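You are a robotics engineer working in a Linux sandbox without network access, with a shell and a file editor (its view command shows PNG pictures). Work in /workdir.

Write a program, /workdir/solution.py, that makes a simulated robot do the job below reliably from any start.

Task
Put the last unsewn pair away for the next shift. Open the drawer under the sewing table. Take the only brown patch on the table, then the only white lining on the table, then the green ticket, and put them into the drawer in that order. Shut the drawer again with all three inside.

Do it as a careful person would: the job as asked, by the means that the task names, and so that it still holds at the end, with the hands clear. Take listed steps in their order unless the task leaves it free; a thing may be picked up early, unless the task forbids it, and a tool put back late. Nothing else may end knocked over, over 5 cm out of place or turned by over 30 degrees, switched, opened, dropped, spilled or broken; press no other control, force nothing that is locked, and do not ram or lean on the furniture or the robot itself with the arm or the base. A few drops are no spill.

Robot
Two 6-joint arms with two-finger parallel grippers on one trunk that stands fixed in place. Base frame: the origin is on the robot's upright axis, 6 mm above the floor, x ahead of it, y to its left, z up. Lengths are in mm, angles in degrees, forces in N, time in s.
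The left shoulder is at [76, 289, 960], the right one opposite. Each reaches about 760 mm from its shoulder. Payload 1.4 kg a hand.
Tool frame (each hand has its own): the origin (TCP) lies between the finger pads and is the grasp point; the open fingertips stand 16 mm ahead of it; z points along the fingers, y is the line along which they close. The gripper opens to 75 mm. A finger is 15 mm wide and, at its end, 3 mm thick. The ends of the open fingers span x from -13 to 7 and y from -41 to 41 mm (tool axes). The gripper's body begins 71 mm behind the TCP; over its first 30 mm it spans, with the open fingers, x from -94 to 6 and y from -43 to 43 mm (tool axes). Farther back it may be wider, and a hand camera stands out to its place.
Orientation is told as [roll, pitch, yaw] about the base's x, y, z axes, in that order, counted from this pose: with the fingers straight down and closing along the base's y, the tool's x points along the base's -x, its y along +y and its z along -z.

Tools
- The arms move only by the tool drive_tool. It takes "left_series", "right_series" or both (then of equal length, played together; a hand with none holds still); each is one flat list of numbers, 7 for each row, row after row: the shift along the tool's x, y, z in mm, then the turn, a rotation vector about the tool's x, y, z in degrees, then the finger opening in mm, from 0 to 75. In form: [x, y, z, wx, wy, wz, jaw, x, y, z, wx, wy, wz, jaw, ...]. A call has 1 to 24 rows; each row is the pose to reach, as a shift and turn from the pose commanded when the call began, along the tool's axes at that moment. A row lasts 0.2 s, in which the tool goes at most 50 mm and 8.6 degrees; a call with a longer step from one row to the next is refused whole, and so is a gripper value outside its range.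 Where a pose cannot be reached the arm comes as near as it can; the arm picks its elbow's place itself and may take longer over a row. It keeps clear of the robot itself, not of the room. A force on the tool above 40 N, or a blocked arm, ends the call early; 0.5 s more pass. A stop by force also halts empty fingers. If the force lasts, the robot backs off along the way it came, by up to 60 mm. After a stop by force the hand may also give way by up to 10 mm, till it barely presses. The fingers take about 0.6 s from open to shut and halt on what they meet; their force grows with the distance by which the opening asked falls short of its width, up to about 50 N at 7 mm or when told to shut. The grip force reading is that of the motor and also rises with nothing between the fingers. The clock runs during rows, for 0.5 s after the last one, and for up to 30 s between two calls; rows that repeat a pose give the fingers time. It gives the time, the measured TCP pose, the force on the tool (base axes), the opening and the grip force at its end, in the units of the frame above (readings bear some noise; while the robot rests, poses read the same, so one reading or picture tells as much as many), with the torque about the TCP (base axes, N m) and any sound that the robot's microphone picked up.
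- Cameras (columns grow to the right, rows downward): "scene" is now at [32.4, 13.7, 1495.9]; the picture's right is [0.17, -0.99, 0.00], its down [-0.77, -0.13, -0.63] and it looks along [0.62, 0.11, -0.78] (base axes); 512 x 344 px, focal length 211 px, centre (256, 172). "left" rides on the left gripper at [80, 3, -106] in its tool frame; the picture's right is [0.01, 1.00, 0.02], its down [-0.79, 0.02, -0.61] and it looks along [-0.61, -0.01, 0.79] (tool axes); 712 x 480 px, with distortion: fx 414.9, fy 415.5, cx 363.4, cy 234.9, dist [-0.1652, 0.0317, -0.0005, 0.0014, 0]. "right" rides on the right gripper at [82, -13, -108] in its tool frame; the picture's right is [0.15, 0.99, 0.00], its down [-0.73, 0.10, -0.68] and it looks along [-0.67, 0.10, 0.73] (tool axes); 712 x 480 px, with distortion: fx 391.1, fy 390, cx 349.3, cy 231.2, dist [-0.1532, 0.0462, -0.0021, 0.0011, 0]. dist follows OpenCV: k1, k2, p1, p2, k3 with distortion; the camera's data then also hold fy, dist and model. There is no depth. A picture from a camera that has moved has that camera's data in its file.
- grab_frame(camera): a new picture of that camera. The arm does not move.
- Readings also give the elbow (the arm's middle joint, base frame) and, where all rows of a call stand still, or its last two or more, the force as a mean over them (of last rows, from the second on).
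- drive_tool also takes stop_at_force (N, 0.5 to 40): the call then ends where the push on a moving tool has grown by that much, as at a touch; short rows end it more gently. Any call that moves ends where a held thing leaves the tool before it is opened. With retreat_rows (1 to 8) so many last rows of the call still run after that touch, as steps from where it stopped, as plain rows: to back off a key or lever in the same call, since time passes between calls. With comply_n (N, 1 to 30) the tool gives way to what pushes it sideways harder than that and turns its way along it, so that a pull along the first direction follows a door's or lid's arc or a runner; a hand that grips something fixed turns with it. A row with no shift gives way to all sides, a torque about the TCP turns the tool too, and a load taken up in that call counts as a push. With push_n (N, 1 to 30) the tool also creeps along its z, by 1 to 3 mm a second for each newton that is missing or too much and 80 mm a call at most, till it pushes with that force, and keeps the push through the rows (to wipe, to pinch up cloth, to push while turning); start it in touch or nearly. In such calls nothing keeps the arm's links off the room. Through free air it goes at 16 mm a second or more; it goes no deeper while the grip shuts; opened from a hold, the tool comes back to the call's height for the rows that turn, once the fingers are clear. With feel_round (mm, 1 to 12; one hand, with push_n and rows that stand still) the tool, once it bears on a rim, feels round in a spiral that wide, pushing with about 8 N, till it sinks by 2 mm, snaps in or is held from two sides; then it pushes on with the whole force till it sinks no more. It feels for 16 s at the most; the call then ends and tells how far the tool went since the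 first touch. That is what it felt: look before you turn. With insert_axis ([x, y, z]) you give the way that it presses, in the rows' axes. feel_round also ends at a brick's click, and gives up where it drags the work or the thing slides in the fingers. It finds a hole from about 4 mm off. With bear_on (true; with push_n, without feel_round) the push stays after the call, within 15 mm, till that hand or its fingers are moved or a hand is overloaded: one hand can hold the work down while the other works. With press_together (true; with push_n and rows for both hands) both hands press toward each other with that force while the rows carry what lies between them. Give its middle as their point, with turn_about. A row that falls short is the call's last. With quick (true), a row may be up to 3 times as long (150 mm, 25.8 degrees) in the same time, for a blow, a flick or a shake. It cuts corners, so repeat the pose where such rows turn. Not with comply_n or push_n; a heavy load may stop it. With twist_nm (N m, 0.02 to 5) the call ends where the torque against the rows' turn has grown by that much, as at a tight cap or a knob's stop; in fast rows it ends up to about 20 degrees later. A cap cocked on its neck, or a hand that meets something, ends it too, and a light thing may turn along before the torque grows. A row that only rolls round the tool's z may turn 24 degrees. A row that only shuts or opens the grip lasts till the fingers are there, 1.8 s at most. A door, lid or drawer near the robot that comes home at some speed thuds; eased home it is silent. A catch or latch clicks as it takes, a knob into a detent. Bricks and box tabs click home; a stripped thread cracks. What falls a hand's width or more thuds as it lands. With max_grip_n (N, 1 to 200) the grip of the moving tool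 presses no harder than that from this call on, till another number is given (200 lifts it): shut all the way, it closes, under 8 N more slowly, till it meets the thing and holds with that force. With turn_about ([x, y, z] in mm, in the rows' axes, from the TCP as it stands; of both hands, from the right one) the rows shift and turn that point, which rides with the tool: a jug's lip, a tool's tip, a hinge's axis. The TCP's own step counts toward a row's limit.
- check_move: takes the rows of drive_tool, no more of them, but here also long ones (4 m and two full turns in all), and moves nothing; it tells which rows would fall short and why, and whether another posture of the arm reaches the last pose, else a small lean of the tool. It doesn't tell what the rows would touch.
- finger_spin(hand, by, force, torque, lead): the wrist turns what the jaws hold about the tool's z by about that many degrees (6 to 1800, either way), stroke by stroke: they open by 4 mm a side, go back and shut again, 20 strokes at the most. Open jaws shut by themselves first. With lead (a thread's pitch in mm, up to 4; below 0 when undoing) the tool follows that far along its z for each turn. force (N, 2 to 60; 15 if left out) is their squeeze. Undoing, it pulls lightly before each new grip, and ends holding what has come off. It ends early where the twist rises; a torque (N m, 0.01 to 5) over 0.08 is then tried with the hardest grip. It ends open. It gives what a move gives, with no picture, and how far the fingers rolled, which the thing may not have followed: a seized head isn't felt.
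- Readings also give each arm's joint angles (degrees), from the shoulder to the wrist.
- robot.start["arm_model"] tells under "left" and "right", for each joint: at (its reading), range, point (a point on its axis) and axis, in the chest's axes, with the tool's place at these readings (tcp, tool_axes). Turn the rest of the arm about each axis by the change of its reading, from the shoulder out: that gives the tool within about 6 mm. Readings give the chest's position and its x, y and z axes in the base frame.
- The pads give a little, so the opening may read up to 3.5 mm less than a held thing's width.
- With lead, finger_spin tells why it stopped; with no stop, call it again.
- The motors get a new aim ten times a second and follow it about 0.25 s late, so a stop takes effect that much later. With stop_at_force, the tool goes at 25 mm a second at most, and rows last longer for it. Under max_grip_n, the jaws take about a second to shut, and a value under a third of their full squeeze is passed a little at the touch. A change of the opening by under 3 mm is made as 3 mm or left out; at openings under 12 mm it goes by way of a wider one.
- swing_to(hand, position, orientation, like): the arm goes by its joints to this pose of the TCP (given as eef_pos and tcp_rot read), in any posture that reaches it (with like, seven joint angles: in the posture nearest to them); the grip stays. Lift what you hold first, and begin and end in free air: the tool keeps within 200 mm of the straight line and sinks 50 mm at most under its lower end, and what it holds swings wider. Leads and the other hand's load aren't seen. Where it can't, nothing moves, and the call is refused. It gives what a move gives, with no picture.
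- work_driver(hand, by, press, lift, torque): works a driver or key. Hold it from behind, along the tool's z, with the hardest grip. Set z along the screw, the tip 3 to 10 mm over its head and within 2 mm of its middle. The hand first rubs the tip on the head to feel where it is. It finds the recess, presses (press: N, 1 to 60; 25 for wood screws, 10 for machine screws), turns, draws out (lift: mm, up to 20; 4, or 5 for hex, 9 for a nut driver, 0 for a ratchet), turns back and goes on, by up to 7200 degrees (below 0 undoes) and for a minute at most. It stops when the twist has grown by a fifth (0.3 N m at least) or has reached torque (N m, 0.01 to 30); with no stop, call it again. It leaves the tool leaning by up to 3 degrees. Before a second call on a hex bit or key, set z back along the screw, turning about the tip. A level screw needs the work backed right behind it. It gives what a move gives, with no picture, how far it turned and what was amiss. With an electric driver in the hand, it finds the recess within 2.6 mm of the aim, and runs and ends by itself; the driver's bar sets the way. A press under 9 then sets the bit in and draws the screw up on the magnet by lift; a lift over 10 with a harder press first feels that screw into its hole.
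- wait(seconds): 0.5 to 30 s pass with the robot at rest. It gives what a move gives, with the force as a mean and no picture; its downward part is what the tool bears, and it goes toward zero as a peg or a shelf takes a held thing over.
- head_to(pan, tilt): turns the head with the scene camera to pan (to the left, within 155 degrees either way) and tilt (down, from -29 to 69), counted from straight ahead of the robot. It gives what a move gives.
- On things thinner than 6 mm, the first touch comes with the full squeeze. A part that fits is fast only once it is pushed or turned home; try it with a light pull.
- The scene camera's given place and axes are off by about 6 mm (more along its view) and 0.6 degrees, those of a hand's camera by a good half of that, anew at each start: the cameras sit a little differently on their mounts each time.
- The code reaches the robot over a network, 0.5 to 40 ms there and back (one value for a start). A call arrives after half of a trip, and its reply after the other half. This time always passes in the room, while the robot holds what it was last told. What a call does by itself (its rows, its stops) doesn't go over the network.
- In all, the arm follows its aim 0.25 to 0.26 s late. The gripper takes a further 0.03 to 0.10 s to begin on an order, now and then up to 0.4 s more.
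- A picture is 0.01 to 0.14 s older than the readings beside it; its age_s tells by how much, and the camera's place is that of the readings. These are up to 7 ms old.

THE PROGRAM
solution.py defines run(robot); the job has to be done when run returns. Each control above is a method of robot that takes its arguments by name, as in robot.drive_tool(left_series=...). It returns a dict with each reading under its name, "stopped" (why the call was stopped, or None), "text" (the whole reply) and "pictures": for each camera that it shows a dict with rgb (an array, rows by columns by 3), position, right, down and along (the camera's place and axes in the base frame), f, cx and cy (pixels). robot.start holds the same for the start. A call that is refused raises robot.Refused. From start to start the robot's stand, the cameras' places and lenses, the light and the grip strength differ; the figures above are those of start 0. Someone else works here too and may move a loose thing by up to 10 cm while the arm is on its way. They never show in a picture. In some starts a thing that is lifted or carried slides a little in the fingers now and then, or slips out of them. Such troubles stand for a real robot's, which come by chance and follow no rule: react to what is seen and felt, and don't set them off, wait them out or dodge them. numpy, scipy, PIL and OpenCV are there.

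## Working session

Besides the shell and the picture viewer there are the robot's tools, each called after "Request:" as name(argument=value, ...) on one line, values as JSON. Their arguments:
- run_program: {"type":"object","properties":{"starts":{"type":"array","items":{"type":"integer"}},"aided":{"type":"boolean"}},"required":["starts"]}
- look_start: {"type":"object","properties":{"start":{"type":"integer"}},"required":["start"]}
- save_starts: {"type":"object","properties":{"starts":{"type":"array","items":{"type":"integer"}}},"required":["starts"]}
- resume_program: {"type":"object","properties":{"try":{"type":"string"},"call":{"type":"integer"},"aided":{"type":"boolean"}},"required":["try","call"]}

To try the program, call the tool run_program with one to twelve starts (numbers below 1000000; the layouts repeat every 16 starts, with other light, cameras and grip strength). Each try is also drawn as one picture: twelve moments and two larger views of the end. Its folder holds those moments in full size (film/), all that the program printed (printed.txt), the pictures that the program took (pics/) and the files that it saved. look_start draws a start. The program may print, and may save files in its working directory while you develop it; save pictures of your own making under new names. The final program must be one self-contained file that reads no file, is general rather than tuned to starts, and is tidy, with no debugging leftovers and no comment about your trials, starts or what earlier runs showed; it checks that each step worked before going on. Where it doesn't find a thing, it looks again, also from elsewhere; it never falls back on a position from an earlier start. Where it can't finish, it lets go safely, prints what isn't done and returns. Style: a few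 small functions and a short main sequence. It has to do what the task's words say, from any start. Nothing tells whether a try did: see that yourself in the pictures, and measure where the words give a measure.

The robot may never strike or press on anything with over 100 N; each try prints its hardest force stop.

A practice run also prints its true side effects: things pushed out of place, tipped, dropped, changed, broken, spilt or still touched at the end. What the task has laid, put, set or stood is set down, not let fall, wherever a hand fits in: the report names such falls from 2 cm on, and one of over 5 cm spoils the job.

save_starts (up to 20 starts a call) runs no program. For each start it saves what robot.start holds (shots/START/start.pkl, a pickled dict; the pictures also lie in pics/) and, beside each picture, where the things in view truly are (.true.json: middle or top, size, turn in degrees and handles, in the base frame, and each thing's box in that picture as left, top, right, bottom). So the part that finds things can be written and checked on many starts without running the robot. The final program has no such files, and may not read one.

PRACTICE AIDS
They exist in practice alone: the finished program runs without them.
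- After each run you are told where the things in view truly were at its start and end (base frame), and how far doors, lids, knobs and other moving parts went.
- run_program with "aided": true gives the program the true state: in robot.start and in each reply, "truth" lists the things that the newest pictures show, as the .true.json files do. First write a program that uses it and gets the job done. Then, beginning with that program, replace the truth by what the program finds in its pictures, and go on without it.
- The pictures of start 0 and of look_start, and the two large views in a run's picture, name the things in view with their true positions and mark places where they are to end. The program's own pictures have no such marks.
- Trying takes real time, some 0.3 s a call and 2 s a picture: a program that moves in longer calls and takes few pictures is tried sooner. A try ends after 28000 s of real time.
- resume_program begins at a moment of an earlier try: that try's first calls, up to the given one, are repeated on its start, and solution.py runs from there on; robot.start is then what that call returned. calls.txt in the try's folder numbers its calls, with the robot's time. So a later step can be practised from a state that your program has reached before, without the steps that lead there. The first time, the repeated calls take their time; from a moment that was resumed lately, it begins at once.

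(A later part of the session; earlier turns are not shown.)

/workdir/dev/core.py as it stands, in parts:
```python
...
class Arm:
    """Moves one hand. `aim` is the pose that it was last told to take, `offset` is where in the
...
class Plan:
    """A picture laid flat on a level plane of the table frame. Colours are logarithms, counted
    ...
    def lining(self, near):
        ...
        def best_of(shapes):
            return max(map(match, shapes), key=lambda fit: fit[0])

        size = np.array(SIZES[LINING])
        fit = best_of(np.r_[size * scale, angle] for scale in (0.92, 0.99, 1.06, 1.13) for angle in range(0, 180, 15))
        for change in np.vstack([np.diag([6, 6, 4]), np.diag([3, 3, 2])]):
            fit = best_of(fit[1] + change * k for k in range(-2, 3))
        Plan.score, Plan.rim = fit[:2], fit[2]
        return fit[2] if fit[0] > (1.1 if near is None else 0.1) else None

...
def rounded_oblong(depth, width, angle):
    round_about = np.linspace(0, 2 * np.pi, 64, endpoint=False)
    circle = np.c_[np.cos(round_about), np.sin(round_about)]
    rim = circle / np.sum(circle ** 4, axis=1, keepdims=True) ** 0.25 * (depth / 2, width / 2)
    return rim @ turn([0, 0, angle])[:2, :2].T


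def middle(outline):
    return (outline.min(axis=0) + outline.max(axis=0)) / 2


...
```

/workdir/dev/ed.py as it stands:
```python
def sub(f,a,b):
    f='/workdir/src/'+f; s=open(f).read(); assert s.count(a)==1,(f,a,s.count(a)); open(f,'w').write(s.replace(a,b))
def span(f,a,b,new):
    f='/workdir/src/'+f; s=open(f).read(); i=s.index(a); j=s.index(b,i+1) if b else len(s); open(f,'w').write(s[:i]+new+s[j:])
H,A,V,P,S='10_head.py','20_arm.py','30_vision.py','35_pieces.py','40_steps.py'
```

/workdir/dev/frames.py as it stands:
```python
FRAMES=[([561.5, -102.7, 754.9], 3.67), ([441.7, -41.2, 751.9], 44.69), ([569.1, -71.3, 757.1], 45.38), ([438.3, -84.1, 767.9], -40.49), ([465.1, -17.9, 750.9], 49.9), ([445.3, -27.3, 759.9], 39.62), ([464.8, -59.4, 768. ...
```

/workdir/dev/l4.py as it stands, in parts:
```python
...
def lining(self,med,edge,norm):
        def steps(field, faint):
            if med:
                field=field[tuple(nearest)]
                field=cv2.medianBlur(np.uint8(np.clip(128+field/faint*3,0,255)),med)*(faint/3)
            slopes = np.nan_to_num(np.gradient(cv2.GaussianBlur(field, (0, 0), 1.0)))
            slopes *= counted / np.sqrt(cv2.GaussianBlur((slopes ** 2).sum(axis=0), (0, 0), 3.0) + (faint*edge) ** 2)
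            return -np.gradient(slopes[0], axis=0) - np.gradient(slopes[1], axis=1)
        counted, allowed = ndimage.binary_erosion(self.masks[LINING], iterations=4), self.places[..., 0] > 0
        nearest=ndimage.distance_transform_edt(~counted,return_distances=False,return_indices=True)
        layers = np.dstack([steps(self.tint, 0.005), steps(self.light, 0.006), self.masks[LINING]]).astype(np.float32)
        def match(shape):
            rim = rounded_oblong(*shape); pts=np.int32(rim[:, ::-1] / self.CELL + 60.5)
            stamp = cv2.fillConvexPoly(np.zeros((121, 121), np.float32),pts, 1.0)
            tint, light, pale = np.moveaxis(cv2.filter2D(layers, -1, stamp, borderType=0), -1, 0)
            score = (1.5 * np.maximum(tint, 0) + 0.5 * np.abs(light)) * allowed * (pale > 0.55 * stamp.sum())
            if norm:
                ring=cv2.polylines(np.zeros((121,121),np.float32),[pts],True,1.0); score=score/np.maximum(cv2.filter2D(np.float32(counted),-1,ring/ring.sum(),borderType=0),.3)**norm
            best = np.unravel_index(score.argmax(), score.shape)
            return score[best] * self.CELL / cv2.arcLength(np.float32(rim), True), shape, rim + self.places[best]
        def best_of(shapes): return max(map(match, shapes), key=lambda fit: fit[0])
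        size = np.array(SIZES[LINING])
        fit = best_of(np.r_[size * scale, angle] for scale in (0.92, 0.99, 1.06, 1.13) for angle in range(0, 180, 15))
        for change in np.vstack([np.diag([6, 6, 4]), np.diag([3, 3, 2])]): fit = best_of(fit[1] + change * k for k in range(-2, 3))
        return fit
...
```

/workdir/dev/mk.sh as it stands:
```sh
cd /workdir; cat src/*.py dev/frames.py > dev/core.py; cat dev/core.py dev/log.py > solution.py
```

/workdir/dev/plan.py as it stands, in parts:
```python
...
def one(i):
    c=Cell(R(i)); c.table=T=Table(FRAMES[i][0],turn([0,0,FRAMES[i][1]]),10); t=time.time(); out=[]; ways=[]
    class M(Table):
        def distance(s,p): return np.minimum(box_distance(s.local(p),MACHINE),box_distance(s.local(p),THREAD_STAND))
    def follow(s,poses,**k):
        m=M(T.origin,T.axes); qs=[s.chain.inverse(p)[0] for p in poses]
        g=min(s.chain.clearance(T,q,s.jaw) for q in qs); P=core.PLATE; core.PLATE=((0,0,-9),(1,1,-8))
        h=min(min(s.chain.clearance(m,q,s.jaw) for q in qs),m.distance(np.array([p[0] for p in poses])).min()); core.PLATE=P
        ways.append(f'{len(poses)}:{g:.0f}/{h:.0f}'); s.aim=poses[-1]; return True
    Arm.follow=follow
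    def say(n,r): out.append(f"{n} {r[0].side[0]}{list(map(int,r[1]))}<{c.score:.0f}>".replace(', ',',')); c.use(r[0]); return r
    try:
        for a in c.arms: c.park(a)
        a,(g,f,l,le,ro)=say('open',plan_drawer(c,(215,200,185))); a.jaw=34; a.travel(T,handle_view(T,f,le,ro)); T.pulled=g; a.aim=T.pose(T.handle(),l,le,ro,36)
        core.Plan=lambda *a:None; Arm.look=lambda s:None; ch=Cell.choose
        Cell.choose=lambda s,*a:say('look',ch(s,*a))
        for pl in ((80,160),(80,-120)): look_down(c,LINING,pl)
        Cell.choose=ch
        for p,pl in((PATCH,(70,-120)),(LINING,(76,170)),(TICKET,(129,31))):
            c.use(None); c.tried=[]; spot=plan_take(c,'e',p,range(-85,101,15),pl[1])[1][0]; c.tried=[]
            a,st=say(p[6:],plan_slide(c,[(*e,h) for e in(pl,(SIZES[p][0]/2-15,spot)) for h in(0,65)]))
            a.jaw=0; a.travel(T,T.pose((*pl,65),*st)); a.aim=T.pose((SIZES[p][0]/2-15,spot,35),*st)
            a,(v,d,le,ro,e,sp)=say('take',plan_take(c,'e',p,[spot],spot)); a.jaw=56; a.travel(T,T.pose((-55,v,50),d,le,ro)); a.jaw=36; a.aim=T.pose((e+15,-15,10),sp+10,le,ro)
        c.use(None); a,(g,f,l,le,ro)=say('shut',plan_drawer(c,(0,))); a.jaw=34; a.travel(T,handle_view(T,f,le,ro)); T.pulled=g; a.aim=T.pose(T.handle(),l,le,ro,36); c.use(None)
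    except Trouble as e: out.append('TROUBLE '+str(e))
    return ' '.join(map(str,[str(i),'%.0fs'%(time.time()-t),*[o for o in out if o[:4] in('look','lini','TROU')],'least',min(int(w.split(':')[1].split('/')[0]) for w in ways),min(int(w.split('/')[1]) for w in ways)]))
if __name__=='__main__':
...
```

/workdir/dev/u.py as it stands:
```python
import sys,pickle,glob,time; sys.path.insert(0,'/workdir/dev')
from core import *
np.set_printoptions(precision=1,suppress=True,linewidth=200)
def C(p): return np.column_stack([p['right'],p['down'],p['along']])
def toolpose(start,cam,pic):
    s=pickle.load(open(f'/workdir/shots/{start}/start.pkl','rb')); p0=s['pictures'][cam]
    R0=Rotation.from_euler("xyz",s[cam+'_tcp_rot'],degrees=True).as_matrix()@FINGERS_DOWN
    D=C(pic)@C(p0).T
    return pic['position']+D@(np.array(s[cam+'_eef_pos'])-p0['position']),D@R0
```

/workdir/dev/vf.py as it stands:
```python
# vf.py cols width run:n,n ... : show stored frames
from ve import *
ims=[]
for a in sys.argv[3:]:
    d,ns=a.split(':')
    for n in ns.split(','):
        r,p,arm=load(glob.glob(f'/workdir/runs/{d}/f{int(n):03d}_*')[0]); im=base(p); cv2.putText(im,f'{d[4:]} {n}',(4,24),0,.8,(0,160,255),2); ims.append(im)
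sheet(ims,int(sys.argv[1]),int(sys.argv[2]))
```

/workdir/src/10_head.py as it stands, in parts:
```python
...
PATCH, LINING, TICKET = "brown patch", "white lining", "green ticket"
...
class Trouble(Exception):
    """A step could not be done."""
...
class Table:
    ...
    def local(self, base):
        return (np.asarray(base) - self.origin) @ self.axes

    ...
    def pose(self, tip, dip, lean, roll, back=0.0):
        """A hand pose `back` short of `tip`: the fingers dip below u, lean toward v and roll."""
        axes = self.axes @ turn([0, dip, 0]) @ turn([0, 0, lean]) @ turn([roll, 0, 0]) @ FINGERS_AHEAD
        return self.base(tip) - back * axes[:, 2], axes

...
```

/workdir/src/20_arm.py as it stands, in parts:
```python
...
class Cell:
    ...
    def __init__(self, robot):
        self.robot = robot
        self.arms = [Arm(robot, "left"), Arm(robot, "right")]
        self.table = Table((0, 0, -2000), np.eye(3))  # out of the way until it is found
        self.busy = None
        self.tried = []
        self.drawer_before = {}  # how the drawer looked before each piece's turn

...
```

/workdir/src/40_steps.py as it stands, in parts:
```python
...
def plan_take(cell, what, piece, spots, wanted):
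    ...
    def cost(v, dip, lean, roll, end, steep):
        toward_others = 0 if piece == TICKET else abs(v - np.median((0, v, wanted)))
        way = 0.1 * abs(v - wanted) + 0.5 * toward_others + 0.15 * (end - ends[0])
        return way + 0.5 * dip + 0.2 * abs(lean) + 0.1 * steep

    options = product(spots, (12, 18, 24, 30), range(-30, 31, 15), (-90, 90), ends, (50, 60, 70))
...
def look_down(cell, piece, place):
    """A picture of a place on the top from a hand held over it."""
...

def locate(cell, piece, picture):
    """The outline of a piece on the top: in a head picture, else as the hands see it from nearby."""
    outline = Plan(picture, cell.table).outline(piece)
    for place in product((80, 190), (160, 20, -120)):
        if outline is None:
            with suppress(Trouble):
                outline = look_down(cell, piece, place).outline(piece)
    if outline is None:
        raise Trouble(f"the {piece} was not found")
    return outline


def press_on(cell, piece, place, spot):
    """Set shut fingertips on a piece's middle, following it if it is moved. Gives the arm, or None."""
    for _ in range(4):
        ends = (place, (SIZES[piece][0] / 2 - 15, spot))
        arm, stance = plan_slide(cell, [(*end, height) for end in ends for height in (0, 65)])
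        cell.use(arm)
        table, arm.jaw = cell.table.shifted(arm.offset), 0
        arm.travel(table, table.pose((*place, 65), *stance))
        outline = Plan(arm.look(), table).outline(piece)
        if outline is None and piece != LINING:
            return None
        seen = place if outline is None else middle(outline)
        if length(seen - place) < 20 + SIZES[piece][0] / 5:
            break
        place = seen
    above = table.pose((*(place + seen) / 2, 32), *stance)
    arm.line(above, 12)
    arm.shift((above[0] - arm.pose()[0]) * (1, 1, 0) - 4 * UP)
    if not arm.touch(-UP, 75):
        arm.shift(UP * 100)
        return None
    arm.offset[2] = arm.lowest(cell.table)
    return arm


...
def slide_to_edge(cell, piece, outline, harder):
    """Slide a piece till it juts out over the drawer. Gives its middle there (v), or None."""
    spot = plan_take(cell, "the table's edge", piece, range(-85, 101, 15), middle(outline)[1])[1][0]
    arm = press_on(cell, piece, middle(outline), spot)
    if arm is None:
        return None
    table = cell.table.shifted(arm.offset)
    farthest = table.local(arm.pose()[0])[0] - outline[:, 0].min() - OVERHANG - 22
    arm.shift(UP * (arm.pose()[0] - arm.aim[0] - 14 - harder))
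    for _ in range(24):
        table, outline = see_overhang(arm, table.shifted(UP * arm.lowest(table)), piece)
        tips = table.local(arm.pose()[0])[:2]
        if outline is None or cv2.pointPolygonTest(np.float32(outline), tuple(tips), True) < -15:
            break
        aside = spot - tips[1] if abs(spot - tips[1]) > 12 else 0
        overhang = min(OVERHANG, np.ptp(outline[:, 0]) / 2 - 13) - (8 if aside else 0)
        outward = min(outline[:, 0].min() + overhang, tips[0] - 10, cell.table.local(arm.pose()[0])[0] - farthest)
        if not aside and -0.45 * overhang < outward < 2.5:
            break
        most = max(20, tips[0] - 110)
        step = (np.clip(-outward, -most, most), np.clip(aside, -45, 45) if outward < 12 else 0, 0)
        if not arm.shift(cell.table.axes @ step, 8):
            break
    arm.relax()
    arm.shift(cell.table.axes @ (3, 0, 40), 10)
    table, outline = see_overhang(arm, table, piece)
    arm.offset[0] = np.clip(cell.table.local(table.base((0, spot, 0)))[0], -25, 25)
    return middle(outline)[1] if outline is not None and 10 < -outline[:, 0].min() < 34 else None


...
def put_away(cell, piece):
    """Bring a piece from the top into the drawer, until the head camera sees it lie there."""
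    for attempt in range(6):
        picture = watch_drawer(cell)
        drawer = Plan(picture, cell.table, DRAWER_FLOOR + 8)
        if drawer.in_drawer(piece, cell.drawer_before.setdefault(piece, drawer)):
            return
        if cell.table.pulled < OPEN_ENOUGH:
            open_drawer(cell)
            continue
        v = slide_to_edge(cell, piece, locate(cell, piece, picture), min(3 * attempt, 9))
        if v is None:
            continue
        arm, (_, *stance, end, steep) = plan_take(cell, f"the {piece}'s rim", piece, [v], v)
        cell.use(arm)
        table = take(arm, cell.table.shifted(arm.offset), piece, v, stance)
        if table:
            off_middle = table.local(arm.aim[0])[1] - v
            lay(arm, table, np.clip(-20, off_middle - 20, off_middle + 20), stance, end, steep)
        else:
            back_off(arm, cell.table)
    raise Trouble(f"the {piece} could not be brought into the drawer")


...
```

```bash
cd /workdir/dev && sh mk.sh && python3 - <<'E'
s=open('plan.py').read()
s=s.replace("    Arm.follow=follow\n","    Arm.follow=follow; Arm.in_reach=lambda s,p:True\n").replace("*[o for o in out if o[:4] in('look','lini','TROU')]","*out").replace('Pool(4)','Pool(2)')
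open('plan.py','w').write(s)
E
time python3 plan.py | sed 's/<30>//g'
```

```text
0 15s open r[215,42,70,0,-90] look r[65,30,90] look r[65,0,-90] patch r[65,0,50] take r[-85,24,0,-90,-115,70] lining l[65,-30,-50] take r[95,18,0,90,-115,70] ticket r[45,0,65] take r[35,18,0,-90,-70,50] shut r[0,70,42,0,-90] least 48 48
1 18s open r[200,42,60,30,90]<26> look r[75,30,90] look r[75,-30,-90] patch r[65,0,50] take r[-85,24,0,90,-100,70]<29> lining r[75,0,50] take r[20,30,0,90,-100,70] ticket r[65,0,50] take r[20,30,0,90,-70,60] shut r[0,60,35,30,90]<25> least 43 48
2 17s open r[215,42,50,0,90] look l[105,-30,-45] look r[65,-30,-90] patch r[45,0,-65] take r[-70,18,0,90,-115,70] lining r[55,15,50] take r[65,18,0,90,-115,70] ticket l[75,-30,-35] take r[35,18,0,90,-70,50] shut r[0,50,42,0,90] least 69 117
3 20s open l[200,42,80,-30,90]<24> look r[105,30,45] look r[85,0,-45] patch r[75,0,-50] take r[-25,24,0,-90,-100,70] lining l[55,15,50] take l[80,24,0,-90,-100,70] ticket r[75,0,35] take l[35,24,0,-90,-70,60] shut l[0,80,42,-30,90]<26> least 35 66
4 17s open r[215,42,60,15,90] look l[105,-30,-45] look l[115,-30,0] patch r[65,-15,-50] take r[-70,18,0,90,-115,70] lining l[75,0,50] take r[80,30,0,90,-115,70] ticket l[75,-15,50] take r[20,24,0,90,-70,50] shut r[0,60,42,15,90] least 31 127
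5 18s open r[215,42,80,15,90]<19> look r[75,30,90] look r[75,-30,-90] patch r[65,0,50] take r[-85,24,0,90,-115,70]<29> lining l[75,0,35] take l[35,24,-15,90,-115,70] ticket l[75,-15,50] take l[35,24,-15,90,-70,60] shut r[0,80,42,15,-90]<21> least 31 48
6 16s open r[215,42,70,15,90]<29> look r[75,30,90] look r[75,-30,-90] patch r[65,0,-50] take r[-70,18,0,90,-115,70] lining r[75,0,50] take r[50,30,0,90,-115,70] ticket l[75,-15,50] take r[5,24,0,90,-70,50] shut r[0,70,42,15,90]<29> least 48 106
7 15s open r[215,42,50,0,90] look r[65,-30,-90] look r[65,-30,-45] patch r[45,-15,-65]<26> take r[-70,18,0,90,-115,70] lining r[65,0,65] take r[95,18,0,90,-115,70] ticket l[55,-30,-35] take r[35,12,0,90,-70,50] shut r[0,50,42,0,90] least 72 127
8 20s open l[185,42,80,15,90]<20> look l[85,-30,-90] look l[75,-30,-45] patch r[75,0,50] take l[-85,30,0,90,-85,70] lining l[65,0,50] take r[95,30,0,-90,-85,70] ticket r[65,15,50] take r[35,18,-15,-90,-70,60]<26> shut l[0,80,42,0,90]<26> least 26 39
9 16s open r[215,42,80,15,90]<17> look r[75,30,90] look r[75,-30,-90] patch r[75,0,-50] take r[-85,24,0,90,-115,70]<29> lining r[75,0,50] take r[5,30,0,90,-115,70] ticket r[65,0,50] take r[5,30,0,90,-70,50] shut r[0,80,42,15,90]<17> least 38 94
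10 17s open r[215,42,70,0,-90] look l[75,-30,-90] look r[65,30,90] patch r[65,0,50] take r[-85,18,0,-90,-115,70] lining l[55,0,65] take l[80,12,0,90,-115,70] ticket r[45,0,65] take r[35,12,0,-90,-70,50] shut l[0,70,42,0,90] least 42 48
11 17s open r[200,42,80,15,90]<17> look r[75,30,90] look r[85,-30,-90] patch r[75,0,-50] take r[-85,24,0,90,-100,70]<29> lining r[75,0,50] take r[-10,30,0,90,-100,70] ticket r[65,0,50] take r[-10,30,0,90,-70,60] shut r[0,80,42,15,90]<17> least 37 94
12 15s open l[215,42,70,0,90] look l[95,0,0] look l[115,-30,-45] patch l[75,0,50] take l[-85,24,-15,90,-115,70] lining l[95,15,35]<28> take l[65,30,0,90,-115,70] ticket l[75,0,50] take l[35,24,-15,90,-70,60]<29> shut l[0,60,42,0,90] least 33 39
13 15s open l[215,42,70,-15,-90]<29> look l[65,30,90] look l[65,-30,-90] patch r[75,0,-50] take r[-70,24,15,-90,-115,70] lining l[55,15,50] take l[95,24,0,90,-115,70] ticket r[75,15,35] take l[35,24,0,-90,-70,50] shut l[0,60,42,-15,-90] least 33 36
14 21s open r[185,42,80,0,-90]<23> look r[75,30,90]<29> look r[65,-30,-90] patch r[75,0,50] take r[-70,30,-15,-90,-85,70]<27> lining r[65,15,50] take r[95,30,-15,-90,-85,70]<28> ticket r[65,0,50] take r[50,24,-15,-90,-70,70] shut r[0,80,42,15,-90]<29> least 27 39
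15 18s open r[200,42,80,0,-90]<24> look r[85,30,45] look r[65,-30,-90] patch r[75,0,50] take r[-85,30,-15,-90,-100,70]<28> lining r[65,15,50] take r[95,30,0,-90,-100,70] ticket r[65,0,50] take r[20,18,-15,-90,-70,60] shut l[0,80,42,-15,90]<29> least 35 39
real	2m20.226s
user	4m33.122s
sys	0m0.288s
```

```bash
cd /workdir/dev && sed -i 's/Pool(4)/Pool(2)/' l4.py && time python3 l4.py "[(0,1,.6),(15,.5,.8),(21,.35,.8)]"
```

```text
Still running in the background as job /tmp/bash_jobs.1000/838fd453afb6 (pid 6407).
```

```bash
cd /workdir/dev && python3 vf.py 2 640 014_start205:115,$(grep "take PIC" ../runs/014_start205/log.txt | sed -n 4p | cut -d' ' -f1)
```

```text
(no output)
```

View /workdir/dev/o.png

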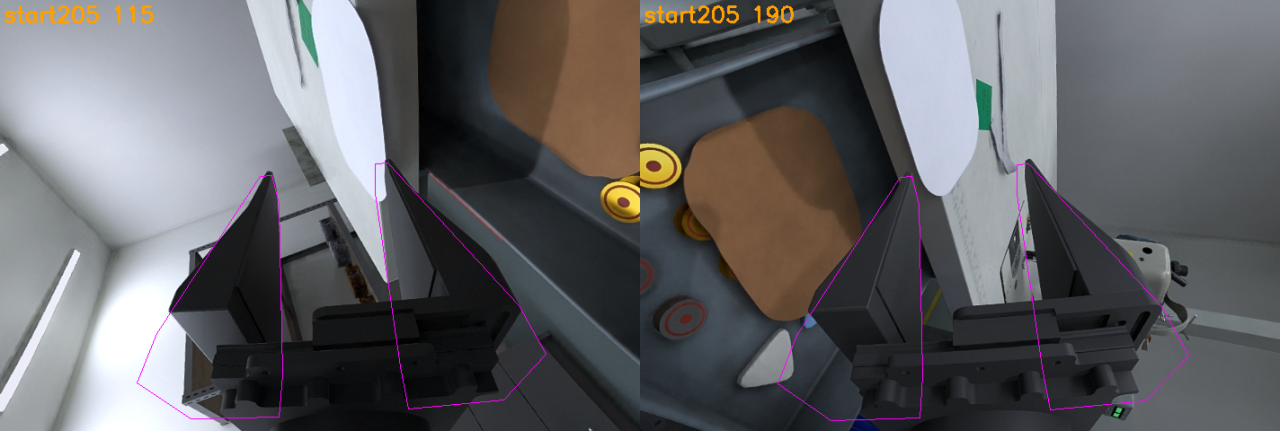

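```bash
cat /tmp/bash_jobs.1000/838fd453afb6/stdout
```

```text
(0, 1, 0.6)
  head hit 35 0.99 1.06 1.13 1.14 1.28 1.29 1.30 1.36 1.43 | gone 0.95 0.97 0.97 1.06 | miss 10_6/f076:0.75 12_106/f084:0.53 13_106/f086:0.59 13_6/f088:0.71 14_201/f080:0.87 14_206/f131:0.74
  hand hit 41 1.28 1.36 1.50 1.61 1.74 1.81 1.82 1.82 1.83 | gone 0.91 0.92 1.04 1.04 | miss
(15, 0.5, 0.8)
  head hit 35 1.33 1.64 1.64 1.65 1.66 1.68 1.70 1.71 1.75 | gone 1.20 1.21 1.29 1.33 | miss 10_6/f076:0.85 12_106/f084:0.74 13_106/f086:0.77 13_6/f088:0.84 14_201/f080:1.22 14_206/f131:1.03
  hand hit 41 1.26 1.49 1.50 1.66 1.94 1.96 1.99 2.04 2.05 | gone 1.24 1.29 1.33 1.37 | miss
(21, 0.35, 0.8)
  head hit 36 1.13 1.36 1.72 1.73 1.74 1.74 1.75 1.82 1.85 | gone 1.26 1.26 1.29 1.35 | miss 10_6/f076:1.01 12_106/f084:0.76 13_106/f086:0.82 13_6/f088:1.01 14_201/f080:1.06
  hand hit 41 1.26 1.34 1.48 1.66 1.67 1.81 1.82 1.85 1.89 | gone 1.08 1.10 1.12 1.12 | miss
```

```bash
cd /workdir/dev && cat > e.py <<'E'
from ed import *
span(P,"        def match(shape):","        def best_of",'''        def match(shape):
            rim = rounded_oblong(*shape)
            stamp = cv2.fillConvexPoly(np.zeros((121, 121), np.float32),
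                                       np.int32(rim[:, ::-1] / self.CELL + 60.5), 1.0)
            tint, light, pale = np.moveaxis(cv2.filter2D(layers, -1, stamp, borderType=0), -1, 0)
            score = (1.5 * np.maximum(tint, 0) + 0.5 * np.abs(light)) * allowed * (pale > 0.55 * stamp.sum())
            if near is None:  # allow for the part of the rim that is hidden
                ring = stamp - cv2.erode(stamp, None)
                score /= np.maximum(cv2.filter2D(np.float32(counted), -1, ring / ring.sum(), borderType=0), 0.3) ** 0.6
            best = np.unravel_index(score.argmax(), score.shape)
            return score[best] * self.CELL / cv2.arcLength(np.float32(rim), True), shape, rim + self.places[best]

''')
sub(P,"np.dstack([steps(self.tint, 0.005), steps(self.light, 0.006), self.masks[LINING]])","np.float32(np.dstack([steps(self.tint, 0.005), steps(self.light, 0.006), self.masks[LINING]]))")
sub(P,"(1.1 if near is None","(1.2 if near is None")
span(S,"def locate(","def press_on",'''def locate(cell, piece, picture):
    """The outline of a piece on the top: in a head picture if given, else as the hands see it from nearby."""
    outline = picture and Plan(picture, cell.table).outline(piece)
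    places = list(product((80, 190), (160, 20, -120)))
    for place in [cell.last_places[piece], *places] if piece in cell.last_places else places:
        if outline is None:
            with suppress(Trouble):
                outline = look_down(cell, piece, place).outline(piece)
    if outline is None:
        raise Trouble(f"the {piece} was not found")
    return outline


''')
sub(S,"""        if outline is None and piece != LINING:
            return None
        seen = place if outline is None else middle(outline)
""","""        if outline is None:
            return None
        seen = middle(outline)
""")
sub(S,"        tips = table.local(arm.pose()[0])[:2]\n","        tips = cell.last_places[piece] = table.local(arm.pose()[0])[:2]\n")
sub(A,"        self.drawer_before = {}","        self.last_places = {}  # where each piece was last touched\n        self.drawer_before = {}")
sub(S,"        v = slide_to_edge(cell, piece, locate(cell, piece, picture), min(3 * attempt, 9))\n","        outline = locate(cell, piece, None if attempt % 3 == 2 else picture)\n        v = slide_to_edge(cell, piece, outline, min(3 * attempt, 9))\n")
sub(S,"        return way + 0.5 * dip + 0.2 * abs(lean) + 0.1 * steep\n","        edge_hidden = piece == LINING and roll < 0\n        return way + 0.5 * dip + 0.2 * abs(lean) + 0.1 * steep + 4 * edge_hidden\n")
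E
python3 e.py; sh mk.sh
```

```text
(no output)
```

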